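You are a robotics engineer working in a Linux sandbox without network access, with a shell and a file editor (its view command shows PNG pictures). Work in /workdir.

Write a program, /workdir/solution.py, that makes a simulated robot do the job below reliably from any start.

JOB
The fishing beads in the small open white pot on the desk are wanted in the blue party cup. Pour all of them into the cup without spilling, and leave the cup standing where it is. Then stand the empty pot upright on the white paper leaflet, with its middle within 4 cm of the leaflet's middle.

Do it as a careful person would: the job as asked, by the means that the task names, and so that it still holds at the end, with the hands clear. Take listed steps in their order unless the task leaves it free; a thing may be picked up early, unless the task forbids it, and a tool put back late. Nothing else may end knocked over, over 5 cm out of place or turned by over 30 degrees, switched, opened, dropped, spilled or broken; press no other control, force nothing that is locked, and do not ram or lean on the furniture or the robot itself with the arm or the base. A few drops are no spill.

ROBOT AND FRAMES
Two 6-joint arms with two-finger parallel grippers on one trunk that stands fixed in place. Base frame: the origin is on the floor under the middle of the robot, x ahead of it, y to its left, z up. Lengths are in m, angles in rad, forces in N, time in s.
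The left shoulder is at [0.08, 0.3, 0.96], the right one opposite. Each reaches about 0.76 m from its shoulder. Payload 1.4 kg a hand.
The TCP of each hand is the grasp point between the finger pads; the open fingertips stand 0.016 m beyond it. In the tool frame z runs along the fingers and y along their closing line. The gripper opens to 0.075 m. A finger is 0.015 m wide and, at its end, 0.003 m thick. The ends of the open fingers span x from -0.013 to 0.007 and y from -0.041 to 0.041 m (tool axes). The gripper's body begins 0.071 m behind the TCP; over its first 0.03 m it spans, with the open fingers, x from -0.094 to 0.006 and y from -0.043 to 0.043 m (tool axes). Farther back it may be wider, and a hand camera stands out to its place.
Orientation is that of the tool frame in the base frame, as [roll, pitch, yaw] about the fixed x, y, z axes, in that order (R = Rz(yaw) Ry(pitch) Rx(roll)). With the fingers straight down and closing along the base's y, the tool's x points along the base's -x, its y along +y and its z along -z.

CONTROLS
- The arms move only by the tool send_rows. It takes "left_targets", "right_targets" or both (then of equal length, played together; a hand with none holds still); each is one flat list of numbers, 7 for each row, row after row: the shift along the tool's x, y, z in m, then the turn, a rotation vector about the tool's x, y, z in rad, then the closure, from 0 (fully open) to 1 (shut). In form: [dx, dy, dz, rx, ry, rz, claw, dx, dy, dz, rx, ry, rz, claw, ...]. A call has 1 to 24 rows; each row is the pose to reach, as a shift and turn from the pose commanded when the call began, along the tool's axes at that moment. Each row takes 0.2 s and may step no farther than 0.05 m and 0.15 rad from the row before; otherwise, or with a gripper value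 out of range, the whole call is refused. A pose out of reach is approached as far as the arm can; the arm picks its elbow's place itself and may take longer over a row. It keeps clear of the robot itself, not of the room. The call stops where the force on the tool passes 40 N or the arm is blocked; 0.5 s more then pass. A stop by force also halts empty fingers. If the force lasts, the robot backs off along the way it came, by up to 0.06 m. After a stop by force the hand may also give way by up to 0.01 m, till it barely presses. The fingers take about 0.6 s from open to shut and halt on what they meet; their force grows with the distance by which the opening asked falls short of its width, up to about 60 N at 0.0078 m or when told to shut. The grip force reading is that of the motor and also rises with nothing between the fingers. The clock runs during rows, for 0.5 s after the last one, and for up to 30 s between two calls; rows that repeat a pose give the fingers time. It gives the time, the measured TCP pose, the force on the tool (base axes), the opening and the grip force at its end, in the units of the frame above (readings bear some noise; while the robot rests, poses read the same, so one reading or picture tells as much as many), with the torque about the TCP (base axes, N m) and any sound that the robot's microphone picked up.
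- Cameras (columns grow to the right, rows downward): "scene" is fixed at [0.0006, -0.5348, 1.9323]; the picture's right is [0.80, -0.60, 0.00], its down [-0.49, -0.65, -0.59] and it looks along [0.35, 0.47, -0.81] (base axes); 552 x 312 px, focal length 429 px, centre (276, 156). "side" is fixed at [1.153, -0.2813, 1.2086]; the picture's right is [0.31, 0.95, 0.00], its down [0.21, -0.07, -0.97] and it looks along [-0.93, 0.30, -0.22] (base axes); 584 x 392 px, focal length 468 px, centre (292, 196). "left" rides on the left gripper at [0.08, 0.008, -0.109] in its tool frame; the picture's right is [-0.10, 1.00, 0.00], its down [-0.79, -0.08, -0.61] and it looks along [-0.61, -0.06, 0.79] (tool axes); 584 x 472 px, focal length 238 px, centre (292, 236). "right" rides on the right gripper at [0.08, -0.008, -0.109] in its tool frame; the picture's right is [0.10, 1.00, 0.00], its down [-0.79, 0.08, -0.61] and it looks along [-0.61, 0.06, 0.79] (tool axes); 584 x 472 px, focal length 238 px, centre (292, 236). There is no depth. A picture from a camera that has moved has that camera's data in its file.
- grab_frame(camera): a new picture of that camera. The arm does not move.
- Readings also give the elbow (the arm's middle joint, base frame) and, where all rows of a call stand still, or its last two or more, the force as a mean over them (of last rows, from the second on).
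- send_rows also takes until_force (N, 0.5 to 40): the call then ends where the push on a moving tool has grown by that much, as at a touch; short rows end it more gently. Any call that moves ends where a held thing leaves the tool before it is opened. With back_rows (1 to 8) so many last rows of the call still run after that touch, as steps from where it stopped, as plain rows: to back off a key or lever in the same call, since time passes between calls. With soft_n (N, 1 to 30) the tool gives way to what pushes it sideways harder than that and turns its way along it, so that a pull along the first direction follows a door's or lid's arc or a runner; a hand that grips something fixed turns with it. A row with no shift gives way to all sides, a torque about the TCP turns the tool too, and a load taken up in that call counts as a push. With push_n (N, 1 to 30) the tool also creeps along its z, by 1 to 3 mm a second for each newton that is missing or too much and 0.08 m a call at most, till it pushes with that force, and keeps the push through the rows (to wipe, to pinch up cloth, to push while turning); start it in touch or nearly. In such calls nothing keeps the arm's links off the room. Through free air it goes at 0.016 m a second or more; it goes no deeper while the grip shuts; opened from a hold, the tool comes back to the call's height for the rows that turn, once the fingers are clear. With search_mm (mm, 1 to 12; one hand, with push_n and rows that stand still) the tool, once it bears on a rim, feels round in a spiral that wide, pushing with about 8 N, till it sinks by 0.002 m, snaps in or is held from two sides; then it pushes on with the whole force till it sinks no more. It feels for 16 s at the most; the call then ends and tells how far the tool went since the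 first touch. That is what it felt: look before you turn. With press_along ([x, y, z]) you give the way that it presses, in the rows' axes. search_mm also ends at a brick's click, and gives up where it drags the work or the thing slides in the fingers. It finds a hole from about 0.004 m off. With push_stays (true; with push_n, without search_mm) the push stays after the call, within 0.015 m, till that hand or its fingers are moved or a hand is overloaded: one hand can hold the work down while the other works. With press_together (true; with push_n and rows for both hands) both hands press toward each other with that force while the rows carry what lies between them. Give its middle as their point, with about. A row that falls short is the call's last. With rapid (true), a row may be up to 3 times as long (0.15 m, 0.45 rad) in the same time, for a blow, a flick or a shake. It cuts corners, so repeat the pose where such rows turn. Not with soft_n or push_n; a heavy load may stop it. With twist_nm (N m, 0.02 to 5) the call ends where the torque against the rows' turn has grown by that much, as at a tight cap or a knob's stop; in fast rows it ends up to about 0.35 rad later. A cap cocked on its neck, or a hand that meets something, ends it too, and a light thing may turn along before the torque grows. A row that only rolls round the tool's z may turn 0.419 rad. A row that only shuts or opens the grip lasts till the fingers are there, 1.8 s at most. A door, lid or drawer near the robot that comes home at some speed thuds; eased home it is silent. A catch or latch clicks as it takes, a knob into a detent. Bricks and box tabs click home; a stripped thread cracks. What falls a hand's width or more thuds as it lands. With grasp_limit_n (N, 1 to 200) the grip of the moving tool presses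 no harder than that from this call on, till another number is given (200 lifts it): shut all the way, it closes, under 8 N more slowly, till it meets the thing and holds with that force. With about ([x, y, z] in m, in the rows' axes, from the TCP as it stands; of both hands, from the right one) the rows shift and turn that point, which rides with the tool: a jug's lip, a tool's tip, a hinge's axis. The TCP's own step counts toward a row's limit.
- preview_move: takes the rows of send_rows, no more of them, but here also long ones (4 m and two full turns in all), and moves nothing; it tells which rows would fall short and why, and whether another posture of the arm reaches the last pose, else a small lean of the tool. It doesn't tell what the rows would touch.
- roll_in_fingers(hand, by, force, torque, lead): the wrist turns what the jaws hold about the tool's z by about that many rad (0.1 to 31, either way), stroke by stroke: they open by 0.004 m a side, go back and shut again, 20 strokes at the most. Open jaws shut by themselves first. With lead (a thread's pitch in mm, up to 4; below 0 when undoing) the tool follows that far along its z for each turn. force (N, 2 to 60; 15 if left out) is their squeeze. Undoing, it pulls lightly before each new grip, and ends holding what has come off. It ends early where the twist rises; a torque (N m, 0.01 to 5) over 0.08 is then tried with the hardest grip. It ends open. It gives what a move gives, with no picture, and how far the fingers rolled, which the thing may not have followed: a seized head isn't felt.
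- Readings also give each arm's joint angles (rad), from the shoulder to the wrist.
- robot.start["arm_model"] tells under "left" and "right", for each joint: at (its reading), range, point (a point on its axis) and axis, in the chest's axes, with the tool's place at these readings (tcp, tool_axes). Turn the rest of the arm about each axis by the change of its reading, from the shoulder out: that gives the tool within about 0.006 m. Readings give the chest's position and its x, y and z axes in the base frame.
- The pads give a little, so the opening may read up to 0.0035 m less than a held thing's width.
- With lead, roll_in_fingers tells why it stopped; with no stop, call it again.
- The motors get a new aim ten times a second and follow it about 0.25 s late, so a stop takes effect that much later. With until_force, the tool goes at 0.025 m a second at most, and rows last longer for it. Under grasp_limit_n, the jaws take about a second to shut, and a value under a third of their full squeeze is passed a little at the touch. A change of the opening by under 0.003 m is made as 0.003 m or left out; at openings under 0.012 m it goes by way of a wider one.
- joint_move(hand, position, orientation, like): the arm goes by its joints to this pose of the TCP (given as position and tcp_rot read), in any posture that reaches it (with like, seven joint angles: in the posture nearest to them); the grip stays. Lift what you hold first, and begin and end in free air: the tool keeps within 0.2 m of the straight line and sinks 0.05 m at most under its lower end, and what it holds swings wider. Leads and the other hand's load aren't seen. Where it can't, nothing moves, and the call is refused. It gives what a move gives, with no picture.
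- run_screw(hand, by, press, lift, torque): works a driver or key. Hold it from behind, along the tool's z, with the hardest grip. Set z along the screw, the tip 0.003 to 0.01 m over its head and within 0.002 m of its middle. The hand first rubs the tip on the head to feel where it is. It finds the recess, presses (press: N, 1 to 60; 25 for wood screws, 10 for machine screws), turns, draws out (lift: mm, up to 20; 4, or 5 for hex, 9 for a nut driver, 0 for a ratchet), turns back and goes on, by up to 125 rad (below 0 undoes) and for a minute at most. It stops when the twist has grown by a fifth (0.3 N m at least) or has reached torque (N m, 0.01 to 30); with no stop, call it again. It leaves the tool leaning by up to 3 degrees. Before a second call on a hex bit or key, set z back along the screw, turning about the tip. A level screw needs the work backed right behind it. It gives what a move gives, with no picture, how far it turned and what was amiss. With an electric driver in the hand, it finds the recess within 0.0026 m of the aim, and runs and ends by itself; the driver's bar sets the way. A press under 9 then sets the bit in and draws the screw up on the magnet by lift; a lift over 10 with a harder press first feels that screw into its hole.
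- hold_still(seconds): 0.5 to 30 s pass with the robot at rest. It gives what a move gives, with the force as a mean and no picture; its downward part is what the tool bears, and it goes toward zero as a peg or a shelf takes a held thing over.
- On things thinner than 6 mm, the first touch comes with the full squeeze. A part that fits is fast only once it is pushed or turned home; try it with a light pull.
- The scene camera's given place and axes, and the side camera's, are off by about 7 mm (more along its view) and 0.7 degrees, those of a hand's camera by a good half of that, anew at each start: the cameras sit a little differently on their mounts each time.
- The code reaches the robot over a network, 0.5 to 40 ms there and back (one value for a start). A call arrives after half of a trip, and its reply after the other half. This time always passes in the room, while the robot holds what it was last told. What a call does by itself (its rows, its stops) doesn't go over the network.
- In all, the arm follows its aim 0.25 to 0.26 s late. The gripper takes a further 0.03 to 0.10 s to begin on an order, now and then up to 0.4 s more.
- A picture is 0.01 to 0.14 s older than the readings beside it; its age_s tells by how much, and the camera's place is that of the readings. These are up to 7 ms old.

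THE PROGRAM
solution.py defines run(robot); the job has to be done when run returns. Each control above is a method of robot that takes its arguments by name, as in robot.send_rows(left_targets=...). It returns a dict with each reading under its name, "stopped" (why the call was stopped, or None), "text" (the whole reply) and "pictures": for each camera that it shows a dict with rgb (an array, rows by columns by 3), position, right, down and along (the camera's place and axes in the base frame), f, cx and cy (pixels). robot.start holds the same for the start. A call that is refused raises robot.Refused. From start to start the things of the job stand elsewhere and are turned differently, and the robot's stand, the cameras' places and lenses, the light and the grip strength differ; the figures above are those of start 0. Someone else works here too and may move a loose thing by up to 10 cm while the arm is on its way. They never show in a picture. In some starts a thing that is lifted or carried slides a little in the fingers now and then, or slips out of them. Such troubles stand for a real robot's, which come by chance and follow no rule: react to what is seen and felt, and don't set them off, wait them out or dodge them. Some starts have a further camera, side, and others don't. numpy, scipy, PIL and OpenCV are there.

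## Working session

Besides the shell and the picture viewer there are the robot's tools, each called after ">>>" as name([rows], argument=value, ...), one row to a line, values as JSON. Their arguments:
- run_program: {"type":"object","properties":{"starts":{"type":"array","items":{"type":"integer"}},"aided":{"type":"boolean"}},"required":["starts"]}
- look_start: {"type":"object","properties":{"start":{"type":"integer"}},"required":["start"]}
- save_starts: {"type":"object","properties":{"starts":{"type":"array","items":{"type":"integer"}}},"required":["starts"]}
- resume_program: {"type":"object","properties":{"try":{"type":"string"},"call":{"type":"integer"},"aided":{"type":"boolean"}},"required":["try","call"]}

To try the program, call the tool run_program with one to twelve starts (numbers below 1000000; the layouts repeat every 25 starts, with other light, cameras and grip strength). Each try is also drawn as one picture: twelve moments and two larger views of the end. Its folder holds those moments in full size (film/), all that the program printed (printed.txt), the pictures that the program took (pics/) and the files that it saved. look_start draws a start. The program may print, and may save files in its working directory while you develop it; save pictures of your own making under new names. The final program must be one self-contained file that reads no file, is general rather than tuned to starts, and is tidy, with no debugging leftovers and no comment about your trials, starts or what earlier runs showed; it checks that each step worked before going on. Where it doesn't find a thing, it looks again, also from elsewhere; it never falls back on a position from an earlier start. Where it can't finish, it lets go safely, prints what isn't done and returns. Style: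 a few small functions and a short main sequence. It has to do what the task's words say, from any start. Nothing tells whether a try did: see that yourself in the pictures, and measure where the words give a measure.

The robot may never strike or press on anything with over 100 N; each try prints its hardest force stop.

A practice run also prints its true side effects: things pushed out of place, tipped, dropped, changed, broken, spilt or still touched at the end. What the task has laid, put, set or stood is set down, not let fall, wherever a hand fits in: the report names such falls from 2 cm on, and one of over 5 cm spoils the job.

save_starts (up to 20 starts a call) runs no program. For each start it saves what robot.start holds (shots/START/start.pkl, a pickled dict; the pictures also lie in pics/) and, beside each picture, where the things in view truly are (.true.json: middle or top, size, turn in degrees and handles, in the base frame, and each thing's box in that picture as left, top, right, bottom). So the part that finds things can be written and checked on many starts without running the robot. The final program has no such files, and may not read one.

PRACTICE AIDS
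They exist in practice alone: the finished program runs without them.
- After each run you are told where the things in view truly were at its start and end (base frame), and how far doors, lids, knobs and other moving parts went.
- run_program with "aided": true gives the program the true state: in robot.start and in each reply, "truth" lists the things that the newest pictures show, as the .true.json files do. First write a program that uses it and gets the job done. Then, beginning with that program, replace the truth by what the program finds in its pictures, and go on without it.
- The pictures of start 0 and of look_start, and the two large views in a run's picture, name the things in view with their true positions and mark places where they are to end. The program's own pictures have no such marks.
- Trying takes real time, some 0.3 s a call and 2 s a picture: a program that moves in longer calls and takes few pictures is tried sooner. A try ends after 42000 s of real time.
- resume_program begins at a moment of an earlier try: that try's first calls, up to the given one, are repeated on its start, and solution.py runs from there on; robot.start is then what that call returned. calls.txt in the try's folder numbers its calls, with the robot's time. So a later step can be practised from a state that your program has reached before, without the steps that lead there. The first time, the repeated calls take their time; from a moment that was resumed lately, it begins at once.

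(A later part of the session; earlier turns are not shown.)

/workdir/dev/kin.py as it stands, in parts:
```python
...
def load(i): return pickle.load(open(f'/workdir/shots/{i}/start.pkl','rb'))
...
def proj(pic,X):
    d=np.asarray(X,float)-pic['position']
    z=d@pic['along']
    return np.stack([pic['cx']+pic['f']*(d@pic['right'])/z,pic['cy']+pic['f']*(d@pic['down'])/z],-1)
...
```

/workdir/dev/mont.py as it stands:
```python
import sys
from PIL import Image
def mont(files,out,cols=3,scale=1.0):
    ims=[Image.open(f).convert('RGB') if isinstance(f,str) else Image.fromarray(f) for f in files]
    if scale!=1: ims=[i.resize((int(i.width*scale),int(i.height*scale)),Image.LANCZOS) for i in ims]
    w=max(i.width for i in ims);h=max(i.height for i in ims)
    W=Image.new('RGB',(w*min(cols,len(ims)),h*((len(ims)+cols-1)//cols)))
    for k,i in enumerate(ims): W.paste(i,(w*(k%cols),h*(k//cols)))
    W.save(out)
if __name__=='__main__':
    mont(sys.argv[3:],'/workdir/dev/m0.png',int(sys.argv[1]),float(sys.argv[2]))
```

>>> run_program(starts=[100,101,102,103,104,105,106,107,108,109], aided=true)

```text
start 100: the program ran to its end; ended at 96 s after 71 calls; force stops 0; side effects: none; picture: runs/009_start100/film.png
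truly, at the start (base frame, m): bead pot middle [0.439, 0.021, 0.79], turned 78.0 degrees; blue party cup middle [0.585, 0.007, 0.822], turned 126.0 degrees; reel leaflet middle [0.541, 0.152, 0.761], turned -45.0 degrees; humidity dial middle [0.359, 0.503, 0.798], turned to 0.0 degrees (shut 0.0, open 180.0); silver swivel middle [0.67, 0.211, 0.813], turned -66.0 degrees; silver swivel middle [0.688, 0.225, 0.813], turned -65.0 degrees; clear swivel box lid middle [0.704, 0.217, 0.827], turned to -0.0 degrees (shut 0.0, open 110.0); clear swivel box middle [0.707, 0.22, 0.816], turned -51.0 degrees; black reel case lid middle [0.703, 0.205, 0.805], turned to -0.0 degrees (shut 0.0, open 110.0); black reel case middle [0.705, 0.207, 0.781], turned -41.0 degrees; tan stone middle [0.639, -0.082, 0.778], turned -25.0 degrees; control key middle [0.684, -0.112, 0.783], slid to -0.0 (shut 0.0, open 0.003); alt key middle [0.709, -0.136, 0.783], slid to -0.0 (shut 0.0, open 0.003); left shift key middle [0.701, -0.097, 0.783], slid to -0.0 (shut 0.0, open 0.003); z key middle [0.723, -0.119, 0.783], slid to -0.0 (shut 0.0, open 0.003); x key middle [0.736, -0.133, 0.783], slid to -0.0 (shut 0.0, open 0.003)
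truly, at the end (base frame, m): bead pot middle [0.538, 0.14, 0.791], turned 91.0 degrees; blue party cup middle [0.585, 0.007, 0.822], turned 126.0 degrees; reel leaflet middle [0.541, 0.152, 0.761], turned -45.0 degrees; silver swivel middle [0.67, 0.211, 0.813], turned -66.0 degrees; silver swivel middle [0.688, 0.225, 0.813], turned -65.0 degrees; clear swivel box lid middle [0.704, 0.217, 0.827], turned to -0.0 degrees (shut 0.0, open 110.0); gold swivel middle [0.693, 0.182, 0.813], turned -46.0 degrees; silver swivel middle [0.706, 0.242, 0.812], turned -42.0 degrees; clear swivel box middle [0.707, 0.22, 0.816], turned -51.0 degrees; black reel case lid middle [0.703, 0.205, 0.805], turned to -0.0 degrees (shut 0.0, open 110.0); gold swivel middle [0.713, 0.197, 0.813], turned -50.0 degrees; silver swivel middle [0.719, 0.255, 0.812], turned -49.0 degrees; gold swivel middle [0.728, 0.212, 0.813], turned -54.0 degrees; black reel case middle [0.705, 0.207, 0.781], turned -41.0 degrees; gold swivel middle [0.746, 0.224, 0.812], turned -57.0 degrees; humidity dial middle [0.359, 0.503, 0.798], turned to 0.0 degrees (shut 0.0, open 180.0)
truly, parts that move: humidity dial turns from 0 (shut) to 180 (open) degrees: 0 at the start, 0 to 0 on the way, 0 at the end; clear swivel box lid turns from 0 (shut) to 110 (open) degrees: -0 at the start, -0 to -0 on the way, -0 at the end; black reel case lid turns from 0 (shut) to 110 (open) degrees: -0 at the start, -0 to -0 on the way, -0 at the end; control key slides from 0 (shut) to 3 (open) mm: -0 at the start, -0 to -0 on the way, -0 at the end; alt key slides from 0 (shut) to 3 (open) mm: -0 at the start, -0 to -0 on the way, -0 at the end; left shift key slides from 0 (shut) to 3 (open) mm: -0 at the start, -0 to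 -0 on the way, -0 at the end; z key slides from 0 (shut) to 3 (open) mm: -0 at the start, -0 to -0 on the way, -0 at the end; x key slides from 0 (shut) to 3 (open) mm: -0 at the start, -0 to -0 on the way, -0 at the end
Done.

start 101: the program ran to its end; ended at 101 s after 76 calls; force stops 0; side effects: none; picture: runs/009_start101/film.png
truly, at the start (base frame, m): bead pot middle [0.464, -0.062, 0.79], turned 163.0 degrees; blue party cup middle [0.646, -0.062, 0.822], turned 40.0 degrees; reel leaflet middle [0.576, 0.046, 0.761], turned -45.0 degrees; humidity dial middle [0.395, 0.397, 0.798], turned to 0.0 degrees (shut 0.0, open 180.0); tan stone middle [0.674, -0.188, 0.778], turned -25.0 degrees; dehumidifier power button middle [0.225, 0.553, 0.796], slid to -0.0 (shut 0.0, open 0.003); control key middle [0.72, -0.218, 0.783], slid to -0.0 (shut 0.0, open 0.003); alt key middle [0.745, -0.243, 0.783], slid to -0.0 (shut 0.0, open 0.003); left shift key middle [0.736, -0.203, 0.783], slid to -0.0 (shut 0.0, open 0.003); silver swivel middle [0.706, 0.105, 0.813], turned -66.0 degrees; silver swivel middle [0.724, 0.119, 0.813], turned -65.0 degrees; z key middle [0.758, -0.225, 0.783], slid to -0.0 (shut 0.0, open 0.003); caps key middle [0.748, -0.187, 0.783], slid to -0.0 (shut 0.0, open 0.003); silver swivel middle [0.741, 0.136, 0.812], turned -42.0 degrees; x key middle [0.772, -0.239, 0.783], slid to -0.0 (shut 0.0, open 0.003); silver swivel middle [0.754, 0.149, 0.812], turned -49.0 degrees
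truly, at the end (base frame, m): bead pot middle [0.582, 0.047, 0.791], turned -176.0 degrees; blue party cup middle [0.646, -0.062, 0.822], turned 40.0 degrees; reel leaflet middle [0.576, 0.046, 0.761], turned -45.0 degrees; humidity dial middle [0.395, 0.397, 0.798], turned to 0.0 degrees (shut 0.0, open 180.0); silver swivel middle [0.706, 0.105, 0.813], turned -66.0 degrees; silver swivel middle [0.724, 0.119, 0.813], turned -65.0 degrees; tan stone middle [0.674, -0.188, 0.778], turned -25.0 degrees; silver swivel middle [0.741, 0.136, 0.812], turned -42.0 degrees; clear swivel box lid middle [0.74, 0.111, 0.827], turned to -0.0 degrees (shut 0.0, open 110.0); silver swivel middle [0.754, 0.149, 0.812], turned -49.0 degrees; clear swivel box middle [0.743, 0.113, 0.816], turned -51.0 degrees; gold swivel middle [0.728, 0.076, 0.813], turned -46.0 degrees; black reel case lid middle [0.739, 0.099, 0.805], turned to -0.0 degrees (shut 0.0, open 110.0); gold swivel middle [0.748, 0.091, 0.813], turned -50.0 degrees; control key middle [0.72, -0.218, 0.783], slid to -0.0 (shut 0.0, open 0.003); gold swivel middle [0.763, 0.106, 0.813], turned -54.0 degrees
truly, parts that move: humidity dial turns from 0 (shut) to 180 (open) degrees: 0 at the start, 0 to 0 on the way, 0 at the end; dehumidifier power button slides from 0 (shut) to 3 (open) mm: -0 at the start, -0 to -0 on the way, -0 at the end; control key slides from 0 (shut) to 3 (open) mm: -0 at the start, -0 to -0 on the way, -0 at the end; alt key slides from 0 (shut) to 3 (open) mm: -0 at the start, -0 to -0 on the way, -0 at the end; left shift key slides from 0 (shut) to 3 (open) mm: -0 at the start, -0 to -0 on the way, -0 at the end; z key slides from 0 (shut) to 3 (open) mm: -0 at the start, -0 to -0 on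 the way, -0 at the end; caps key slides from 0 (shut) to 3 (open) mm: -0 at the start, -0 to -0 on the way, -0 at the end; x key slides from 0 (shut) to 3 (open) mm: -0 at the start, -0 to -0 on the way, -0 at the end
Done.

start 102: the program ran to its end; ended at 101 s after 70 calls; force stops 0; side effects: none; picture: runs/009_start102/film.png
truly, at the start (base frame, m): bead pot middle [0.411, -0.019, 0.79], turned -133.0 degrees; blue party cup middle [0.617, -0.004, 0.822], turned -139.0 degrees; reel leaflet middle [0.506, 0.117, 0.761], turned -45.0 degrees; humidity dial middle [0.324, 0.468, 0.798], turned to 0.0 degrees (shut 0.0, open 180.0); silver swivel middle [0.635, 0.175, 0.813], turned -66.0 degrees; silver swivel middle [0.653, 0.19, 0.813], turned -65.0 degrees; tan stone middle [0.603, -0.117, 0.778], turned -25.0 degrees; silver swivel middle [0.67, 0.206, 0.812], turned -42.0 degrees; clear swivel box lid middle [0.669, 0.182, 0.827], turned to -0.0 degrees (shut 0.0, open 110.0); silver swivel middle [0.684, 0.219, 0.812], turned -49.0 degrees; clear swivel box middle [0.672, 0.184, 0.816], turned -51.0 degrees; control key middle [0.649, -0.147, 0.783], slid to -0.0 (shut 0.0, open 0.003); black reel case lid middle [0.668, 0.17, 0.805], turned to -0.0 degrees (shut 0.0, open 110.0); gold swivel middle [0.658, 0.146, 0.813], turned -46.0 degrees; alt key middle [0.674, -0.172, 0.783], slid to -0.0 (shut 0.0, open 0.003); gold swivel middle [0.678, 0.162, 0.813], turned -50.0 degrees
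truly, at the end (base frame, m): bead pot middle [0.5, 0.118, 0.791], turned -99.0 degrees; blue party cup middle [0.617, -0.004, 0.822], turned -139.0 degrees; reel leaflet middle [0.506, 0.117, 0.761], turned -45.0 degrees; humidity dial middle [0.324, 0.468, 0.798], turned to 0.0 degrees (shut 0.0, open 180.0); silver swivel middle [0.635, 0.175, 0.813], turned -66.0 degrees; silver swivel middle [0.653, 0.19, 0.813], turned -65.0 degrees; silver swivel middle [0.67, 0.206, 0.812], turned -42.0 degrees; tan stone middle [0.603, -0.117, 0.778], turned -25.0 degrees; silver swivel middle [0.684, 0.219, 0.812], turned -49.0 degrees; clear swivel box lid middle [0.669, 0.182, 0.827], turned to -0.0 degrees (shut 0.0, open 110.0); clear swivel box middle [0.672, 0.184, 0.816], turned -51.0 degrees; control key middle [0.649, -0.147, 0.783], slid to -0.0 (shut 0.0, open 0.003); black reel case lid middle [0.668, 0.17, 0.805], turned to -0.0 degrees (shut 0.0, open 110.0); gold swivel middle [0.658, 0.146, 0.813], turned -46.0 degrees; alt key middle [0.674, -0.172, 0.783], slid to -0.0 (shut 0.0, open 0.003); gold swivel middle [0.678, 0.162, 0.813], turned -50.0 degrees
truly, parts that move: humidity dial turns from 0 (shut) to 180 (open) degrees: 0 at the start, 0 to 0 on the way, 0 at the end; clear swivel box lid turns from 0 (shut) to 110 (open) degrees: -0 at the start, -0 to -0 on the way, -0 at the end; control key slides from 0 (shut) to 3 (open) mm: -0 at the start, -0 to -0 on the way, -0 at the end; black reel case lid turns from 0 (shut) to 110 (open) degrees: -0 at the start, -0 to -0 on the way, -0 at the end; alt key slides from 0 (shut) to 3 (open) mm: -0 at the start, -0 to -0 on the way, -0 at the end; left shift key slides from 0 (shut) to 3 (open) mm: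 -0 at the start, -0 to -0 on the way, -0 at the end; z key slides from 0 (shut) to 3 (open) mm: -0 at the start, -0 to -0 on the way, -0 at the end; caps key slides from 0 (shut) to 3 (open) mm: -0 at the start, -0 to -0 on the way, -0 at the end
Done.

start 103: the program ran to its end; ended at 99 s after 73 calls; force stops 0; side effects: none; picture: runs/009_start103/film.png
truly, at the start (base frame, m): bead pot middle [0.384, 0.004, 0.79], turned -154.0 degrees; blue party cup middle [0.518, -0.054, 0.822], turned -64.0 degrees; reel leaflet middle [0.506, 0.117, 0.761], turned -45.0 degrees; humidity dial middle [0.324, 0.468, 0.798], turned to 0.0 degrees (shut 0.0, open 180.0); tan stone middle [0.603, -0.117, 0.778], turned -25.0 degrees; silver swivel middle [0.67, 0.206, 0.812], turned -42.0 degrees; clear swivel box lid middle [0.669, 0.182, 0.827], turned to -0.0 degrees (shut 0.0, open 110.0); silver swivel middle [0.684, 0.219, 0.812], turned -49.0 degrees; clear swivel box middle [0.672, 0.184, 0.816], turned -51.0 degrees; control key middle [0.649, -0.147, 0.783], slid to -0.0 (shut 0.0, open 0.003); black reel case lid middle [0.668, 0.17, 0.805], turned to -0.0 degrees (shut 0.0, open 110.0); alt key middle [0.674, -0.172, 0.783], slid to -0.0 (shut 0.0, open 0.003); black reel case middle [0.67, 0.172, 0.781], turned -41.0 degrees; gold swivel middle [0.693, 0.177, 0.813], turned -54.0 degrees; left shift key middle [0.665, -0.132, 0.783], slid to -0.0 (shut 0.0, open 0.003); z key middle [0.687, -0.154, 0.783], slid to -0.0 (shut 0.0, open 0.003)
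truly, at the end (base frame, m): bead pot middle [0.487, 0.113, 0.791], turned -145.0 degrees; blue party cup middle [0.518, -0.054, 0.822], turned -64.0 degrees; reel leaflet middle [0.506, 0.117, 0.761], turned -45.0 degrees; humidity dial middle [0.324, 0.468, 0.798], turned to 0.0 degrees (shut 0.0, open 180.0); tan stone middle [0.603, -0.117, 0.778], turned -25.0 degrees; silver swivel middle [0.635, 0.175, 0.813], turned -66.0 degrees; silver swivel middle [0.653, 0.19, 0.813], turned -65.0 degrees; silver swivel middle [0.67, 0.206, 0.812], turned -42.0 degrees; silver swivel middle [0.684, 0.219, 0.812], turned -49.0 degrees; clear swivel box lid middle [0.669, 0.182, 0.827], turned to -0.0 degrees (shut 0.0, open 110.0); control key middle [0.649, -0.147, 0.783], slid to -0.0 (shut 0.0, open 0.003); clear swivel box middle [0.672, 0.184, 0.816], turned -51.0 degrees; alt key middle [0.674, -0.172, 0.783], slid to -0.0 (shut 0.0, open 0.003); black reel case lid middle [0.668, 0.17, 0.805], turned to -0.0 degrees (shut 0.0, open 110.0); gold swivel middle [0.658, 0.146, 0.813], turned -46.0 degrees; gold swivel middle [0.678, 0.162, 0.813], turned -50.0 degrees
truly, parts that move: humidity dial turns from 0 (shut) to 180 (open) degrees: 0 at the start, 0 to 0 on the way, 0 at the end; clear swivel box lid turns from 0 (shut) to 110 (open) degrees: -0 at the start, -0 to -0 on the way, -0 at the end; control key slides from 0 (shut) to 3 (open) mm: -0 at the start, -0 to -0 on the way, -0 at the end; black reel case lid turns from 0 (shut) to 110 (open) degrees: -0 at the start, -0 to -0 on the way, -0 at the end; alt key slides from 0 (shut) to 3 (open) mm: -0 at the start, -0 to -0 on the way, -0 at the end; left shift key slides from 0 (shut) to 3 (open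) mm: -0 at the start, -0 to -0 on the way, -0 at the end; z key slides from 0 (shut) to 3 (open) mm: -0 at the start, -0 to -0 on the way, -0 at the end; x key slides from 0 (shut) to 3 (open) mm: -0 at the start, -0 to -0 on the way, -0 at the end
Done.

start 104: the program ran to its end; ended at 102 s after 79 calls; force stops 0; side effects: none; picture: runs/009_start104/film.png
truly, at the start (base frame, m): bead pot middle [0.44, -0.057, 0.79], turned -139.0 degrees; blue party cup middle [0.615, -0.042, 0.822], turned 134.0 degrees; reel leaflet middle [0.541, 0.081, 0.761], turned -45.0 degrees; humidity dial middle [0.359, 0.433, 0.798], turned to 0.0 degrees (shut 0.0, open 180.0); tan stone middle [0.639, -0.152, 0.778], turned -25.0 degrees; silver swivel middle [0.67, 0.14, 0.813], turned -66.0 degrees; control key middle [0.684, -0.182, 0.783], slid to -0.0 (shut 0.0, open 0.003); silver swivel middle [0.688, 0.154, 0.813], turned -65.0 degrees; alt key middle [0.709, -0.207, 0.783], slid to -0.0 (shut 0.0, open 0.003); left shift key middle [0.701, -0.168, 0.783], slid to -0.0 (shut 0.0, open 0.003); clear swivel box lid middle [0.704, 0.146, 0.827], turned to -0.0 degrees (shut 0.0, open 110.0); clear swivel box middle [0.707, 0.149, 0.816], turned -51.0 degrees; black reel case lid middle [0.703, 0.134, 0.805], turned to -0.0 degrees (shut 0.0, open 110.0); z key middle [0.723, -0.19, 0.783], slid to -0.0 (shut 0.0, open 0.003); caps key middle [0.713, -0.151, 0.783], slid to -0.0 (shut 0.0, open 0.003); black reel case middle [0.705, 0.137, 0.781], turned -41.0 degrees
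truly, at the end (base frame, m): bead pot middle [0.547, 0.096, 0.791], turned -118.0 degrees; blue party cup middle [0.615, -0.042, 0.822], turned 134.0 degrees; reel leaflet middle [0.541, 0.081, 0.761], turned -45.0 degrees; silver swivel middle [0.67, 0.14, 0.813], turned -66.0 degrees; silver swivel middle [0.688, 0.154, 0.813], turned -65.0 degrees; humidity dial middle [0.359, 0.433, 0.798], turned to 0.0 degrees (shut 0.0, open 180.0); clear swivel box lid middle [0.704, 0.146, 0.827], turned to -0.0 degrees (shut 0.0, open 110.0); silver swivel middle [0.706, 0.171, 0.812], turned -42.0 degrees; silver swivel middle [0.719, 0.184, 0.812], turned -49.0 degrees; clear swivel box middle [0.707, 0.149, 0.816], turned -51.0 degrees; gold swivel middle [0.693, 0.111, 0.813], turned -46.0 degrees; black reel case lid middle [0.703, 0.134, 0.805], turned to -0.0 degrees (shut 0.0, open 110.0); tan stone middle [0.639, -0.152, 0.778], turned -25.0 degrees; gold swivel middle [0.713, 0.127, 0.813], turned -50.0 degrees; gold swivel middle [0.728, 0.142, 0.813], turned -54.0 degrees; black reel case middle [0.705, 0.137, 0.781], turned -41.0 degrees
truly, parts that move: humidity dial turns from 0 (shut) to 180 (open) degrees: 0 at the start, 0 to 0 on the way, 0 at the end; control key slides from 0 (shut) to 3 (open) mm: -0 at the start, -0 to -0 on the way, -0 at the end; alt key slides from 0 (shut) to 3 (open) mm: -0 at the start, -0 to -0 on the way, -0 at the end; left shift key slides from 0 (shut) to 3 (open) mm: -0 at the start, -0 to -0 on the way, -0 at the end; clear swivel box lid turns from 0 (shut) to 110 (open) degrees: -0 at the start, -0 to -0 on the way, -0 at the end; black reel case lid turns from 0 (shut) to 110 (open) degrees: -0 at the start, -0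 to -0 on the way, -0 at the end; z key slides from 0 (shut) to 3 (open) mm: -0 at the start, -0 to -0 on the way, -0 at the end; caps key slides from 0 (shut) to 3 (open) mm: -0 at the start, -0 to -0 on the way, -0 at the end
Done.

start 105: the program ran to its end; ended at 102 s after 75 calls; force stops 0; side effects: none; picture: runs/009_start105/film.png
truly, at the start (base frame, m): bead pot middle [0.499, -0.028, 0.79], turned -27.0 degrees; blue party cup middle [0.64, -0.078, 0.822], turned -125.0 degrees; reel leaflet middle [0.612, 0.081, 0.761], turned -45.0 degrees; humidity dial middle [0.43, 0.433, 0.798], turned to 0.0 degrees (shut 0.0, open 180.0); tan stone middle [0.71, -0.152, 0.778], turned -25.0 degrees; silver swivel middle [0.741, 0.14, 0.813], turned -66.0 degrees; control key middle [0.755, -0.182, 0.783], slid to -0.0 (shut 0.0, open 0.003); left shift key middle [0.771, -0.168, 0.783], slid to -0.0 (shut 0.0, open 0.003); clear swivel box lid middle [0.775, 0.146, 0.827], turned to -0.0 degrees (shut 0.0, open 110.0); clear swivel box middle [0.778, 0.149, 0.816], turned -51.0 degrees; gold swivel middle [0.764, 0.111, 0.813], turned -46.0 degrees; black reel case lid middle [0.774, 0.134, 0.805], turned to -0.0 degrees (shut 0.0, open 110.0); black reel case middle [0.776, 0.137, 0.781], turned -41.0 degrees; caps key middle [0.783, -0.151, 0.783], slid to -0.0 (shut 0.0, open 0.003); tab key middle [0.795, -0.135, 0.783], slid to -0.0 (shut 0.0, open 0.003)
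truly, at the end (base frame, m): bead pot middle [0.609, 0.086, 0.791], turned -5.0 degrees; blue party cup middle [0.64, -0.078, 0.822], turned -125.0 degrees; reel leaflet middle [0.612, 0.081, 0.761], turned -45.0 degrees; humidity dial middle [0.43, 0.433, 0.798], turned to 0.0 degrees (shut 0.0, open 180.0); silver swivel middle [0.741, 0.14, 0.813], turned -66.0 degrees; silver swivel middle [0.759, 0.154, 0.813], turned -65.0 degrees; clear swivel box lid middle [0.775, 0.146, 0.827], turned to -0.0 degrees (shut 0.0, open 110.0); silver swivel middle [0.776, 0.171, 0.812], turned -42.0 degrees; clear swivel box middle [0.778, 0.149, 0.816], turned -51.0 degrees; gold swivel middle [0.764, 0.111, 0.813], turned -46.0 degrees; silver swivel middle [0.79, 0.184, 0.812], turned -49.0 degrees; black reel case lid middle [0.774, 0.134, 0.805], turned to -0.0 degrees (shut 0.0, open 110.0); tan stone middle [0.71, -0.152, 0.778], turned -25.0 degrees; gold swivel middle [0.784, 0.127, 0.813], turned -50.0 degrees; gold swivel middle [0.799, 0.142, 0.813], turned -54.0 degrees; black reel case middle [0.776, 0.137, 0.781], turned -41.0 degrees
truly, parts that move: humidity dial turns from 0 (shut) to 180 (open) degrees: 0 at the start, 0 to 0 on the way, 0 at the end; control key slides from 0 (shut) to 3 (open) mm: -0 at the start, -0 to -0 on the way, -0 at the end; left shift key slides from 0 (shut) to 3 (open) mm: -0 at the start, -0 to -0 on the way, -0 at the end; clear swivel box lid turns from 0 (shut) to 110 (open) degrees: -0 at the start, -0 to -0 on the way, -0 at the end; black reel case lid turns from 0 (shut) to 110 (open) degrees: -0 at the start, -0 to -0 on the way, -0 at the end; caps key slides from 0 (shut) to 3 (open) mm: -0 at the start, -0 to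 -0 on the way, -0 at the end; tab key slides from 0 (shut) to 3 (open) mm: -0 at the start, -0 to -0 on the way, -0 at the end; escape key slides from 0 (shut) to 3 (open) mm: -0 at the start, -0 to -0 on the way, -0 at the end
Done.

start 106: the program ran to its end; ended at 95 s after 68 calls; force stops 0; side effects: none; picture: runs/009_start106/film.png
truly, at the start (base frame, m): bead pot middle [0.445, 0.008, 0.79], turned 51.0 degrees; blue party cup middle [0.665, 0.014, 0.822], turned -45.0 degrees; reel leaflet middle [0.576, 0.117, 0.761], turned -45.0 degrees; humidity dial middle [0.395, 0.468, 0.798], turned to 0.0 degrees (shut 0.0, open 180.0); silver swivel middle [0.706, 0.175, 0.813], turned -66.0 degrees; tan stone middle [0.674, -0.117, 0.778], turned -25.0 degrees; clear swivel box lid middle [0.74, 0.182, 0.827], turned to -0.0 degrees (shut 0.0, open 110.0); clear swivel box middle [0.743, 0.184, 0.816], turned -51.0 degrees; control key middle [0.72, -0.147, 0.783], slid to -0.0 (shut 0.0, open 0.003); black reel case lid middle [0.739, 0.17, 0.805], turned to -0.0 degrees (shut 0.0, open 110.0); dehumidifier power button middle [0.225, 0.624, 0.796], slid to -0.0 (shut 0.0, open 0.003); black reel case middle [0.74, 0.172, 0.781], turned -41.0 degrees; alt key middle [0.745, -0.172, 0.783], slid to -0.0 (shut 0.0, open 0.003); left shift key middle [0.736, -0.132, 0.783], slid to -0.0 (shut 0.0, open 0.003); z key middle [0.758, -0.154, 0.783], slid to -0.0 (shut 0.0, open 0.003); caps key middle [0.748, -0.116, 0.783], slid to -0.0 (shut 0.0, open 0.003)
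truly, at the end (base frame, m): bead pot middle [0.587, 0.115, 0.791], turned 93.0 degrees; blue party cup middle [0.665, 0.014, 0.822], turned -45.0 degrees; reel leaflet middle [0.576, 0.117, 0.761], turned -45.0 degrees; silver swivel middle [0.706, 0.175, 0.813], turned -66.0 degrees; humidity dial middle [0.395, 0.468, 0.798], turned to 0.0 degrees (shut 0.0, open 180.0); silver swivel middle [0.724, 0.19, 0.813], turned -65.0 degrees; clear swivel box lid middle [0.74, 0.182, 0.827], turned to -0.0 degrees (shut 0.0, open 110.0); silver swivel middle [0.741, 0.206, 0.812], turned -42.0 degrees; gold swivel middle [0.728, 0.146, 0.813], turned -46.0 degrees; clear swivel box middle [0.743, 0.184, 0.816], turned -51.0 degrees; black reel case lid middle [0.739, 0.17, 0.805], turned to -0.0 degrees (shut 0.0, open 110.0); silver swivel middle [0.754, 0.219, 0.812], turned -49.0 degrees; gold swivel middle [0.748, 0.162, 0.813], turned -50.0 degrees; gold swivel middle [0.763, 0.177, 0.813], turned -54.0 degrees; black reel case middle [0.74, 0.172, 0.781], turned -41.0 degrees; gold swivel middle [0.782, 0.189, 0.812], turned -57.0 degrees
truly, parts that move: humidity dial turns from 0 (shut) to 180 (open) degrees: 0 at the start, 0 to 0 on the way, 0 at the end; clear swivel box lid turns from 0 (shut) to 110 (open) degrees: -0 at the start, -0 to -0 on the way, -0 at the end; control key slides from 0 (shut) to 3 (open) mm: -0 at the start, -0 to -0 on the way, -0 at the end; black reel case lid turns from 0 (shut) to 110 (open) degrees: -0 at the start, -0 to -0 on the way, -0 at the end; dehumidifier power button slides from 0 (shut) to 3 (open) mm: -0 at the start, -0 to -0 on the way, -0 at the end; alt key slides from 0 (shut) to 3 (open) mm: -0 at the start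, -0 to -0 on the way, -0 at the end; left shift key slides from 0 (shut) to 3 (open) mm: -0 at the start, -0 to -0 on the way, -0 at the end; z key slides from 0 (shut) to 3 (open) mm: -0 at the start, -0 to -0 on the way, -0 at the end
Done.

start 107: the program ran to its end; ended at 94 s after 69 calls; force stops 0; side effects: none; picture: runs/009_start107/film.png
truly, at the start (base frame, m): bead pot middle [0.419, -0.031, 0.79], turned -123.0 degrees; blue party cup middle [0.613, -0.037, 0.822], turned 30.0 degrees; reel leaflet middle [0.541, 0.081, 0.761], turned -45.0 degrees; humidity dial middle [0.359, 0.433, 0.798], turned to 0.0 degrees (shut 0.0, open 180.0); tan stone middle [0.639, -0.152, 0.778], turned -25.0 degrees; silver swivel middle [0.67, 0.14, 0.813], turned -66.0 degrees; control key middle [0.684, -0.182, 0.783], slid to -0.0 (shut 0.0, open 0.003); silver swivel middle [0.688, 0.154, 0.813], turned -65.0 degrees; alt key middle [0.709, -0.207, 0.783], slid to -0.0 (shut 0.0, open 0.003); left shift key middle [0.701, -0.168, 0.783], slid to -0.0 (shut 0.0, open 0.003); clear swivel box lid middle [0.704, 0.146, 0.827], turned to -0.0 degrees (shut 0.0, open 110.0); clear swivel box middle [0.707, 0.149, 0.816], turned -51.0 degrees; black reel case lid middle [0.703, 0.134, 0.805], turned to -0.0 degrees (shut 0.0, open 110.0); z key middle [0.723, -0.19, 0.783], slid to -0.0 (shut 0.0, open 0.003); x key middle [0.736, -0.203, 0.783], slid to -0.0 (shut 0.0, open 0.003); black reel case middle [0.705, 0.137, 0.781], turned -41.0 degrees
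truly, at the end (base frame, m): bead pot middle [0.541, 0.082, 0.791], turned -95.0 degrees; blue party cup middle [0.613, -0.037, 0.822], turned 30.0 degrees; reel leaflet middle [0.541, 0.081, 0.761], turned -45.0 degrees; silver swivel middle [0.67, 0.14, 0.813], turned -66.0 degrees; humidity dial middle [0.359, 0.433, 0.798], turned to 0.0 degrees (shut 0.0, open 180.0); silver swivel middle [0.688, 0.154, 0.813], turned -65.0 degrees; clear swivel box lid middle [0.704, 0.146, 0.827], turned to -0.0 degrees (shut 0.0, open 110.0); silver swivel middle [0.706, 0.171, 0.812], turned -42.0 degrees; silver swivel middle [0.719, 0.184, 0.812], turned -49.0 degrees; clear swivel box middle [0.707, 0.149, 0.816], turned -51.0 degrees; gold swivel middle [0.693, 0.111, 0.813], turned -46.0 degrees; black reel case lid middle [0.703, 0.134, 0.805], turned to -0.0 degrees (shut 0.0, open 110.0); tan stone middle [0.639, -0.152, 0.778], turned -25.0 degrees; gold swivel middle [0.713, 0.127, 0.813], turned -50.0 degrees; gold swivel middle [0.728, 0.142, 0.813], turned -54.0 degrees; black reel case middle [0.705, 0.137, 0.781], turned -41.0 degrees
truly, parts that move: humidity dial turns from 0 (shut) to 180 (open) degrees: 0 at the start, 0 to 0 on the way, 0 at the end; control key slides from 0 (shut) to 3 (open) mm: -0 at the start, -0 to -0 on the way, -0 at the end; alt key slides from 0 (shut) to 3 (open) mm: -0 at the start, -0 to -0 on the way, -0 at the end; left shift key slides from 0 (shut) to 3 (open) mm: -0 at the start, -0 to -0 on the way, -0 at the end; clear swivel box lid turns from 0 (shut) to 110 (open) degrees: -0 at the start, -0 to -0 on the way, -0 at the end; black reel case lid turns from 0 (shut) to 110 (open) degrees: -0 at the start, -0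 to -0 on the way, -0 at the end; z key slides from 0 (shut) to 3 (open) mm: -0 at the start, -0 to -0 on the way, -0 at the end; x key slides from 0 (shut) to 3 (open) mm: -0 at the start, -0 to -0 on the way, -0 at the end
Done.

start 108: the program ran to its end; ended at 121 s after 101 calls; force stops 0; side effects: none; picture: runs/009_start108/film.png
truly, at the start (base frame, m): bead pot middle [0.468, 0.017, 0.79], turned -151.0 degrees; blue party cup middle [0.612, 0.038, 0.822], turned 29.0 degrees; reel leaflet middle [0.541, 0.152, 0.761], turned -45.0 degrees; humidity dial middle [0.359, 0.503, 0.798], turned to 0.0 degrees (shut 0.0, open 180.0); clear swivel box lid middle [0.704, 0.217, 0.827], turned to -0.0 degrees (shut 0.0, open 110.0); clear swivel box middle [0.707, 0.22, 0.816], turned -51.0 degrees; black reel case lid middle [0.703, 0.205, 0.805], turned to -0.0 degrees (shut 0.0, open 110.0); black reel case middle [0.705, 0.207, 0.781], turned -41.0 degrees; tan stone middle [0.639, -0.082, 0.778], turned -25.0 degrees; control key middle [0.684, -0.112, 0.783], slid to -0.0 (shut 0.0, open 0.003); alt key middle [0.709, -0.136, 0.783], slid to -0.0 (shut 0.0, open 0.003); space key middle [0.767, -0.194, 0.783], slid to -0.0 (shut 0.0, open 0.003); v key middle [0.764, -0.16, 0.783], slid to -0.0 (shut 0.0, open 0.003); b key middle [0.778, -0.174, 0.783], slid to -0.0 (shut 0.0, open 0.003); desk mat middle [0.781, -0.194, 0.761], turned -45.0 degrees; n key middle [0.792, -0.188, 0.783], slid to -0.0 (shut 0.0, open 0.003)
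truly, at the end (base frame, m): bead pot middle [0.545, 0.151, 0.791], turned -123.0 degrees; blue party cup middle [0.611, 0.037, 0.822], turned 30.0 degrees; reel leaflet middle [0.539, 0.151, 0.761], turned -46.0 degrees; silver swivel middle [0.671, 0.21, 0.813], turned -65.0 degrees; silver swivel middle [0.688, 0.224, 0.813], turned -65.0 degrees; clear swivel box lid middle [0.705, 0.216, 0.827], turned to -0.0 degrees (shut 0.0, open 110.0); gold swivel middle [0.694, 0.181, 0.813], turned -45.0 degrees; silver swivel middle [0.706, 0.241, 0.812], turned -42.0 degrees; clear swivel box middle [0.708, 0.219, 0.816], turned -51.0 degrees; black reel case lid middle [0.703, 0.204, 0.805], turned to -0.0 degrees (shut 0.0, open 110.0); gold swivel middle [0.713, 0.197, 0.813], turned -50.0 degrees; silver swivel middle [0.719, 0.254, 0.812], turned -49.0 degrees; gold swivel middle [0.728, 0.212, 0.813], turned -54.0 degrees; black reel case middle [0.705, 0.207, 0.781], turned -41.0 degrees; gold swivel middle [0.746, 0.224, 0.812], turned -56.0 degrees; humidity dial middle [0.359, 0.503, 0.798], turned to 0.0 degrees (shut 0.0, open 180.0)
truly, parts that move: humidity dial turns from 0 (shut) to 180 (open) degrees: 0 at the start, 0 to 0 on the way, 0 at the end; clear swivel box lid turns from 0 (shut) to 110 (open) degrees: -0 at the start, -0 to -0 on the way, -0 at the end; black reel case lid turns from 0 (shut) to 110 (open) degrees: -0 at the start, -0 to -0 on the way, -0 at the end; control key slides from 0 (shut) to 3 (open) mm: -0 at the start, -0 to -0 on the way, -0 at the end; alt key slides from 0 (shut) to 3 (open) mm: -0 at the start, -0 to -0 on the way, -0 at the end; space key slides from 0 (shut) to 3 (open) mm: -0 at the start, -0 to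 -0 on the way, -0 at the end; v key slides from 0 (shut) to 3 (open) mm: -0 at the start, -0 to -0 on the way, -0 at the end; b key slides from 0 (shut) to 3 (open) mm: -0 at the start, -0 to -0 on the way, -0 at the end
Starting over: stopped in row 5 (left hand): the held thing left the tool; the commanded pose is now the measured one
Done.

start 109: the program ran to its end; ended at 100 s after 75 calls; force stops 0; side effects: none; picture: runs/009_start109/film.png
truly, at the start (base frame, m): bead pot middle [0.433, -0.048, 0.79], turned -104.0 degrees; blue party cup middle [0.603, -0.029, 0.822], turned -136.0 degrees; reel leaflet middle [0.541, 0.081, 0.761], turned -45.0 degrees; humidity dial middle [0.359, 0.433, 0.798], turned to 0.0 degrees (shut 0.0, open 180.0); tan stone middle [0.639, -0.152, 0.778], turned -25.0 degrees; silver swivel middle [0.67, 0.14, 0.813], turned -66.0 degrees; control key middle [0.684, -0.182, 0.783], slid to -0.0 (shut 0.0, open 0.003); alt key middle [0.709, -0.207, 0.783], slid to -0.0 (shut 0.0, open 0.003); left shift key middle [0.701, -0.168, 0.783], slid to -0.0 (shut 0.0, open 0.003); clear swivel box lid middle [0.704, 0.146, 0.827], turned to -0.0 degrees (shut 0.0, open 110.0); clear swivel box middle [0.707, 0.149, 0.816], turned -51.0 degrees; black reel case lid middle [0.703, 0.134, 0.805], turned to -0.0 degrees (shut 0.0, open 110.0); z key middle [0.723, -0.19, 0.783], slid to -0.0 (shut 0.0, open 0.003); caps key middle [0.713, -0.151, 0.783], slid to -0.0 (shut 0.0, open 0.003); black reel case middle [0.705, 0.137, 0.781], turned -41.0 degrees; x key middle [0.736, -0.203, 0.783], slid to -0.0 (shut 0.0, open 0.003)
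truly, at the end (base frame, m): bead pot middle [0.541, 0.089, 0.791], turned -85.0 degrees; blue party cup middle [0.603, -0.029, 0.822], turned -136.0 degrees; reel leaflet middle [0.541, 0.081, 0.761], turned -45.0 degrees; silver swivel middle [0.67, 0.14, 0.813], turned -66.0 degrees; silver swivel middle [0.688, 0.154, 0.813], turned -65.0 degrees; humidity dial middle [0.359, 0.433, 0.798], turned to 0.0 degrees (shut 0.0, open 180.0); clear swivel box lid middle [0.704, 0.146, 0.827], turned to -0.0 degrees (shut 0.0, open 110.0); silver swivel middle [0.706, 0.171, 0.812], turned -42.0 degrees; silver swivel middle [0.719, 0.184, 0.812], turned -49.0 degrees; clear swivel box middle [0.707, 0.149, 0.816], turned -51.0 degrees; gold swivel middle [0.693, 0.111, 0.813], turned -46.0 degrees; tan stone middle [0.639, -0.152, 0.778], turned -25.0 degrees; black reel case lid middle [0.703, 0.134, 0.805], turned to -0.0 degrees (shut 0.0, open 110.0); gold swivel middle [0.713, 0.127, 0.813], turned -50.0 degrees; gold swivel middle [0.728, 0.142, 0.813], turned -54.0 degrees; black reel case middle [0.705, 0.137, 0.781], turned -41.0 degrees
truly, parts that move: humidity dial turns from 0 (shut) to 180 (open) degrees: 0 at the start, 0 to 0 on the way, 0 at the end; control key slides from 0 (shut) to 3 (open) mm: -0 at the start, -0 to -0 on the way, -0 at the end; alt key slides from 0 (shut) to 3 (open) mm: -0 at the start, -0 to -0 on the way, -0 at the end; left shift key slides from 0 (shut) to 3 (open) mm: -0 at the start, -0 to -0 on the way, -0 at the end; clear swivel box lid turns from 0 (shut) to 110 (open) degrees: -0 at the start, -0 to -0 on the way, -0 at the end; black reel case lid turns from 0 (shut) to 110 (open) degrees: -0 at the start, -0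 to -0 on the way, -0 at the end; z key slides from 0 (shut) to 3 (open) mm: -0 at the start, -0 to -0 on the way, -0 at the end; caps key slides from 0 (shut) to 3 (open) mm: -0 at the start, -0 to -0 on the way, -0 at the end
Done.
```

```bash
cd /workdir/runs; cut -c1-200 009_start108/log.txt | grep -v '^  tilt' | head -64
```

```text
## let_go
  send21 t5 at[398 298 966] e[1 1 -4] r[0 0 0] tau1 q[-42 28 183 114 89 141] F[1 -1 0] o75  
## pick_up
  send12 t8 at[482 103 977] e[2 3 7] r[0 -1 1] tau1 q[13 62 128 116 88 167] F[-5 1 0] o75  
    true pot[468 17 790]0 cup[612 38 822]0 leaflet[541 152 761]0
    pic1 fit cup [613 33 893] q0.70 err[1 -5 12]
    true pot[468 17 790]0 cup[612 38 822]0 leaflet[541 152 761]0
    pic2 fit pot [471 13 829] q0.77 err[3 -4 9]
## close_in
  send4 t11 at[469 11 974] e[-1 -1 4] r[-1 0 0] tau1 q[33 74 110 117 87 176] F[-6 2 0] o75  
  send2 t12 at[472 10 931] e[1 -3 3] r[0 0 0] tau0 q[33 83 112 111 87 169] F[-8 2 0] o75  
    true pot[468 17 790]0 cup[612 38 822]0 leaflet[541 152 761]0
    pic3 fit pot [470 11 823] q0.81 err[2 -6 3]
  send4 t13 at[466 12 861] e[-3 1 -2] r[0 1 0] tau1 q[33 103 102 114 87 150] F[-8 2 0] o75  
    true pot[468 17 790]0 cup[612 38 822]0 leaflet[541 152 761]0
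    pic4 fit pot [468 14 820] q0.81 err[0 -3 0]
  send2 t15 at[468 13 826] e[0 -1 1] r[0 0 0] tau0 q[33 113 97 113 88 143] F[-7 2 2] o75  
    true pot[468 17 790]0 cup[612 38 822]0 leaflet[541 152 761]0
    pic5 fit pot [469 17 819] q0.77 err[1 0 -1]
  send8 t17 at[467 16 787] e[-1 -1 -6] r[0 0 -1] tau1 q[32 105 131 73 87 164] F[9 -1 -2] o75  
  send1 t18 at[466 18 788] e[-2 1 -5] r[0 1 0] tau1 q[32 104 133 72 87 167] F[2 0 -3] o75  
  send1 t19 at[466 18 790] e[-3 1 -2] r[0 1 0] tau1 q[32 103 132 74 87 166] F[0 0 -2] o75  
    true pot[468 17 790]0 cup[612 38 822]0 leaflet[541 152 761]0
    pic6 fit pot [468 20 822] q0.81 err[0 3 2]
  send1 t20 at[471 19 799] e[3 -1 4] r[0 -1 0] tau1 q[32 101 134 72 88 167] F[3 0 -1] o75  
    true pot[468 17 790]0 cup[612 38 822]0 leaflet[541 152 761]0
    pic7 fit pot [468 19 821] q0.82 err[0 2 1]
  send1 t22 at[472 20 800] e[1 2 1] r[0 0 1] tau1 q[31 100 135 72 88 168] F[7 -3 0] o56  
  send2 t23 at[467 20 826] e[-1 1 -6] r[1 0 0] tau1 q[32 94 134 79 88 167] F[3 -1 -3] o55  
    true pot[468 18 815]1 cup[612 38 822]0 leaflet[541 152 761]0
    pic8 fit pot [1 0 22] q0.82 
  send6 t26 at[471 20 944] e[4 1 -26] r[0 0 -1] tau0 q[31 77 118 110 88 173] F[-6 1 -1] o28 stopped in row 5 (left hand): the held thing left the tool; the commanded pose is now the measured one stopp
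!! pick_up: stopped in row 5 (left hand): the held thing left the tool; the commanded pose is now the measured one
## let_go
  send1 t27 at[471 20 944] e[0 0 0] r[0 0 0] tau0 q[31 77 118 110 88 173] F[0 1 0] o75  
  send6 t29 at[478 59 992] e[-1 0 -2] r[0 0 0] tau1 q[23 76 98 137 88 162] F[-10 0 -3] o75  
  send5 t30 at[479 59 967] e[1 0 -3] r[0 0 0] tau0 q[23 69 121 114 88 172] F[8 -1 0] o75  
## pick_up
  send2 t31 at[481 100 969] e[1 0 -1] r[0 0 0] tau0 q[14 64 128 115 88 168] F[6 -1 0] o75  
    true pot[472 6 790]0 cup[612 38 822]0 leaflet[541 152 761]0
    pic9 fit cup [613 33 894] q0.71 err[1 -5 13]
    true pot[472 6 790]0 cup[612 38 822]0 leaflet[541 152 761]0
    pic10 fit pot [475 2 828] q0.75 err[3 -4 8]
## close_in
  send5 t34 at[472 4 980] e[-2 2 10] r[-1 -1 0] tau2 q[34 76 104 119 88 175] F[-7 2 -2] o75  
  send2 t35 at[476 3 929] e[1 1 1] r[0 0 1] tau0 q[34 89 102 117 88 168] F[6 -1 1] o75  
    true pot[472 6 790]0 cup[612 38 822]0 leaflet[541 152 761]0
    pic11 fit pot [475 1 823] q0.80 err[3 -5 3]
  send3 t37 at[476 1 864] e[1 0 1] r[0 0 0] tau0 q[35 101 106 105 88 160] F[0 0 1] o75  
    true pot[472 6 790]0 cup[612 38 822]0 leaflet[541 152 761]0
    pic12 fit pot [472 3 820] q0.83 err[0 -3 0]
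  send1 t38 at[469 3 856] e[-3 0 -4] r[0 0 0] tau0 q[35 103 105 108 87 156] F[-5 2 -1] o75  
    true pot[472 6 790]0 cup[612 38 822]0 leaflet[541 152 761]0
    pic13 fit pot [472 3 821] q0.78 err[0 -3 1]
  send2 t39 at[473 2 830] e[1 -1 4] r[0 -1 0] tau1 q[35 107 108 99 87 156] F[4 -1 1] o75  
    true pot[472 6 790]0 cup[612 38 822]0 leaflet[541 152 761]0
    pic14 fit pot [472 4 820] q0.78 err[0 -2 0]
  send2 t40 at[479 2 804] e[7 -2 10] r[-1 -2 0] tau2 q[34 113 108 92 88 155] F[-6 1 3] o75  the left forearm leant on something, up to 8 N
  send1 t41 at[480 3 801] e[8 -1 7] r[-1 -2 0] tau2 q[34 113 108 91 87 154] F[-4 2 5] o75  the left forearm leant on something, up to 13 N
  send1 t42 at[480 4 798] e[8 0 4] r[-1 -2 1] tau2 q[34 113 109 89 87 155] F[4 0 4] o75  the left forearm leant on something, up to 11 N
  send1 t42 at[475 6 798] e[3 2 3] r[0 -1 0] tau1 q[34 114 108 93 87 155] F[-7 3 6] o75  the left forearm leant on something, up to 12 N
    true pot[474 5 790]0 cup[612 38 821]1 leaflet[541 152 761]0
    pic15 fit pot [471 6 819] q0.83 err[-3 1 -1]
  send1 t44 at[473 7 798] e[2 1 5] r[0 0 0] tau0 q[34 115 106 96 87 152] F[-5 2 8] o75  the left forearm leant on something, up to 9 N
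```

View /workdir/runs/009_start108/film.png

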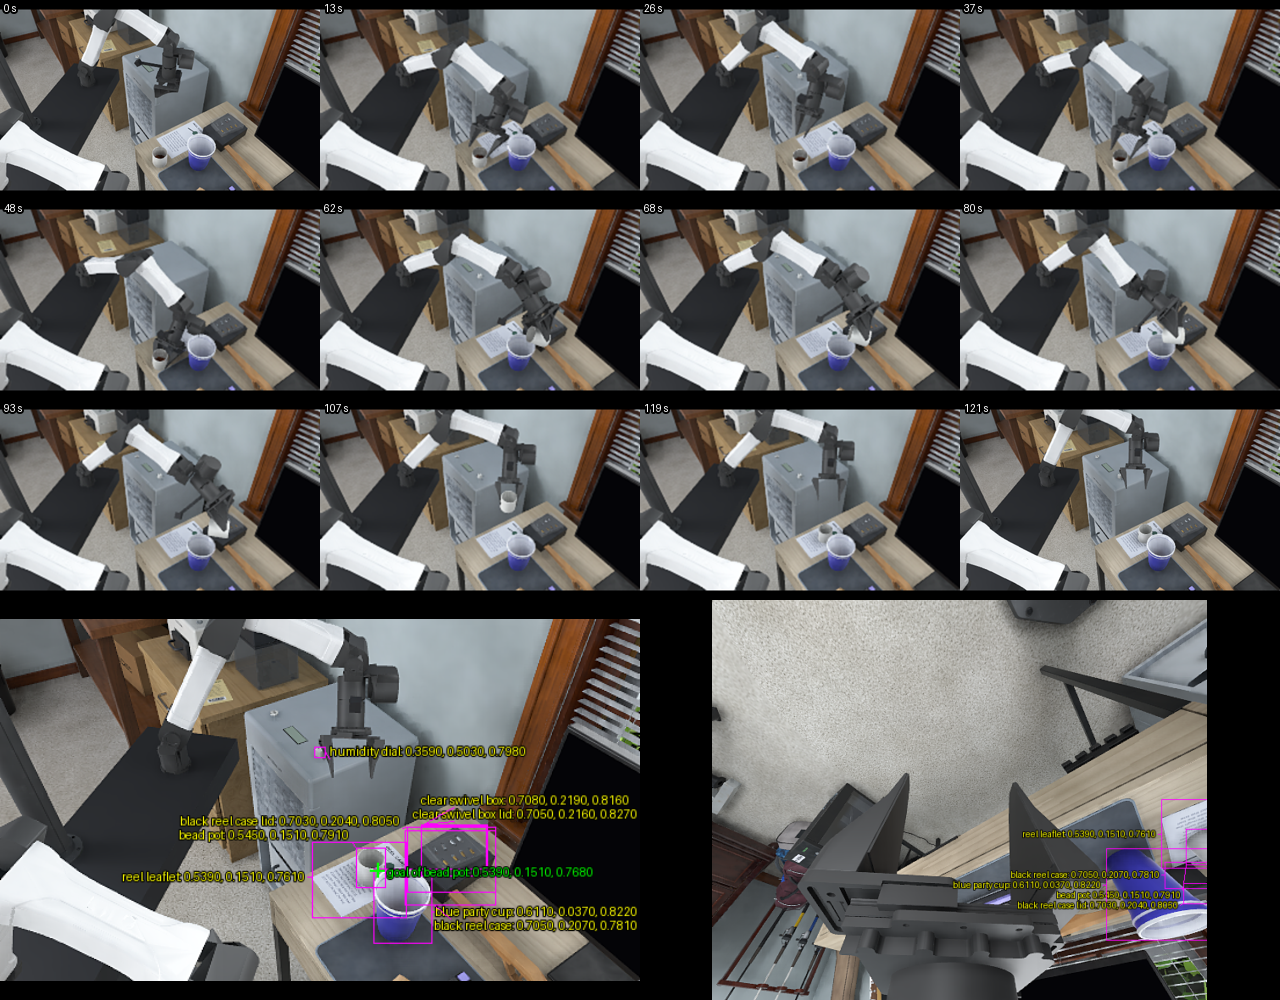

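```bash
cd /workdir/dev; grep -l "leant" ../runs/*/log.txt; grep -c leant ../runs/009*/log.txt; cat > /tmp/g.py <<'E'
import sys; sys.path.insert(0,'/workdir/dev')
import kin,numpy as np,cv2
from scipy.spatial.transform import Rotation as Rot
from mont import mont
ims=[];best=[]
for i in range(40):
    st=kin.load(i)
    if 'side' not in st['pictures']:continue
    pic=st['pictures']['side']
    for h in('left','right'):
        p=np.array(st[h+'_position']);R=Rot.from_euler('xyz',st[h+'_tcp_rot']).as_matrix()
        u=kin.proj(pic,p+R@[0,0,-.1]);d=p+R@[0,0,-.1]-pic['position']
        H,W=pic['rgb'].shape[:2]
        if 60<u[0]<W-60 and 70<u[1]<H-70: best.append((i,h,np.abs(R.T@d/np.linalg.norm(d)).round(2),np.linalg.norm(d)/pic['f']))
A=sorted(best,key=lambda b:-b[2][0]+200*b[3])[:3];B=sorted(best,key=lambda b:-b[2][1]+200*b[3])[:3]
for k,(i,h,v,s) in enumerate(A+B):
    print(i,h,v,s)
    st=kin.load(i);pic=st['pictures']['side'];p=np.array(st[h+'_position']);R=Rot.from_euler('xyz',st[h+'_tcp_rot']).as_matrix()
    a,z=np.meshgrid(np.arange(-140,140,.5)/1000,np.arange(-270,30,.5)/1000)
    P=np.dstack([0*a-.01,a,z] if k<3 else [a,0*a,z])@R.T+p
    im=cv2.remap((255*(pic['rgb']/255)**.55).astype(np.uint8),kin.proj(pic,P).astype(np.float32),None,cv2.INTER_CUBIC)
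    for g in range(-100,101,50): im[::4,(g+140)*2]=(255,0,0)
    for g in range(-250,1,50): im[(g+270)*2,::4]=(255,0,0)
    ims.append(im)
mont(ims,'/workdir/dev/m0.png',3,1)
E
python3 /tmp/g.py
```

```text
../runs/008_start114/log.txt
../runs/009_start108/log.txt
../runs/009_start100/log.txt:0
../runs/009_start101/log.txt:0
../runs/009_start102/log.txt:0
../runs/009_start103/log.txt:0
../runs/009_start104/log.txt:0
../runs/009_start105/log.txt:0
../runs/009_start106/log.txt:0
../runs/009_start107/log.txt:0
../runs/009_start108/log.txt:8
../runs/009_start109/log.txt:0
0 right [0.96 0.02 0.28] 0.0016851974959923779
11 right [0.93 0.03 0.36] 0.0016513232730050328
7 right [0.8  0.46 0.38] 0.0011143424258670685
8 right [0.34 0.88 0.34] 0.0016207109744390852
13 right [0.53 0.76 0.37] 0.0010346330170149904
20 left [0.15 0.96 0.25] 0.0020674925759900185
```

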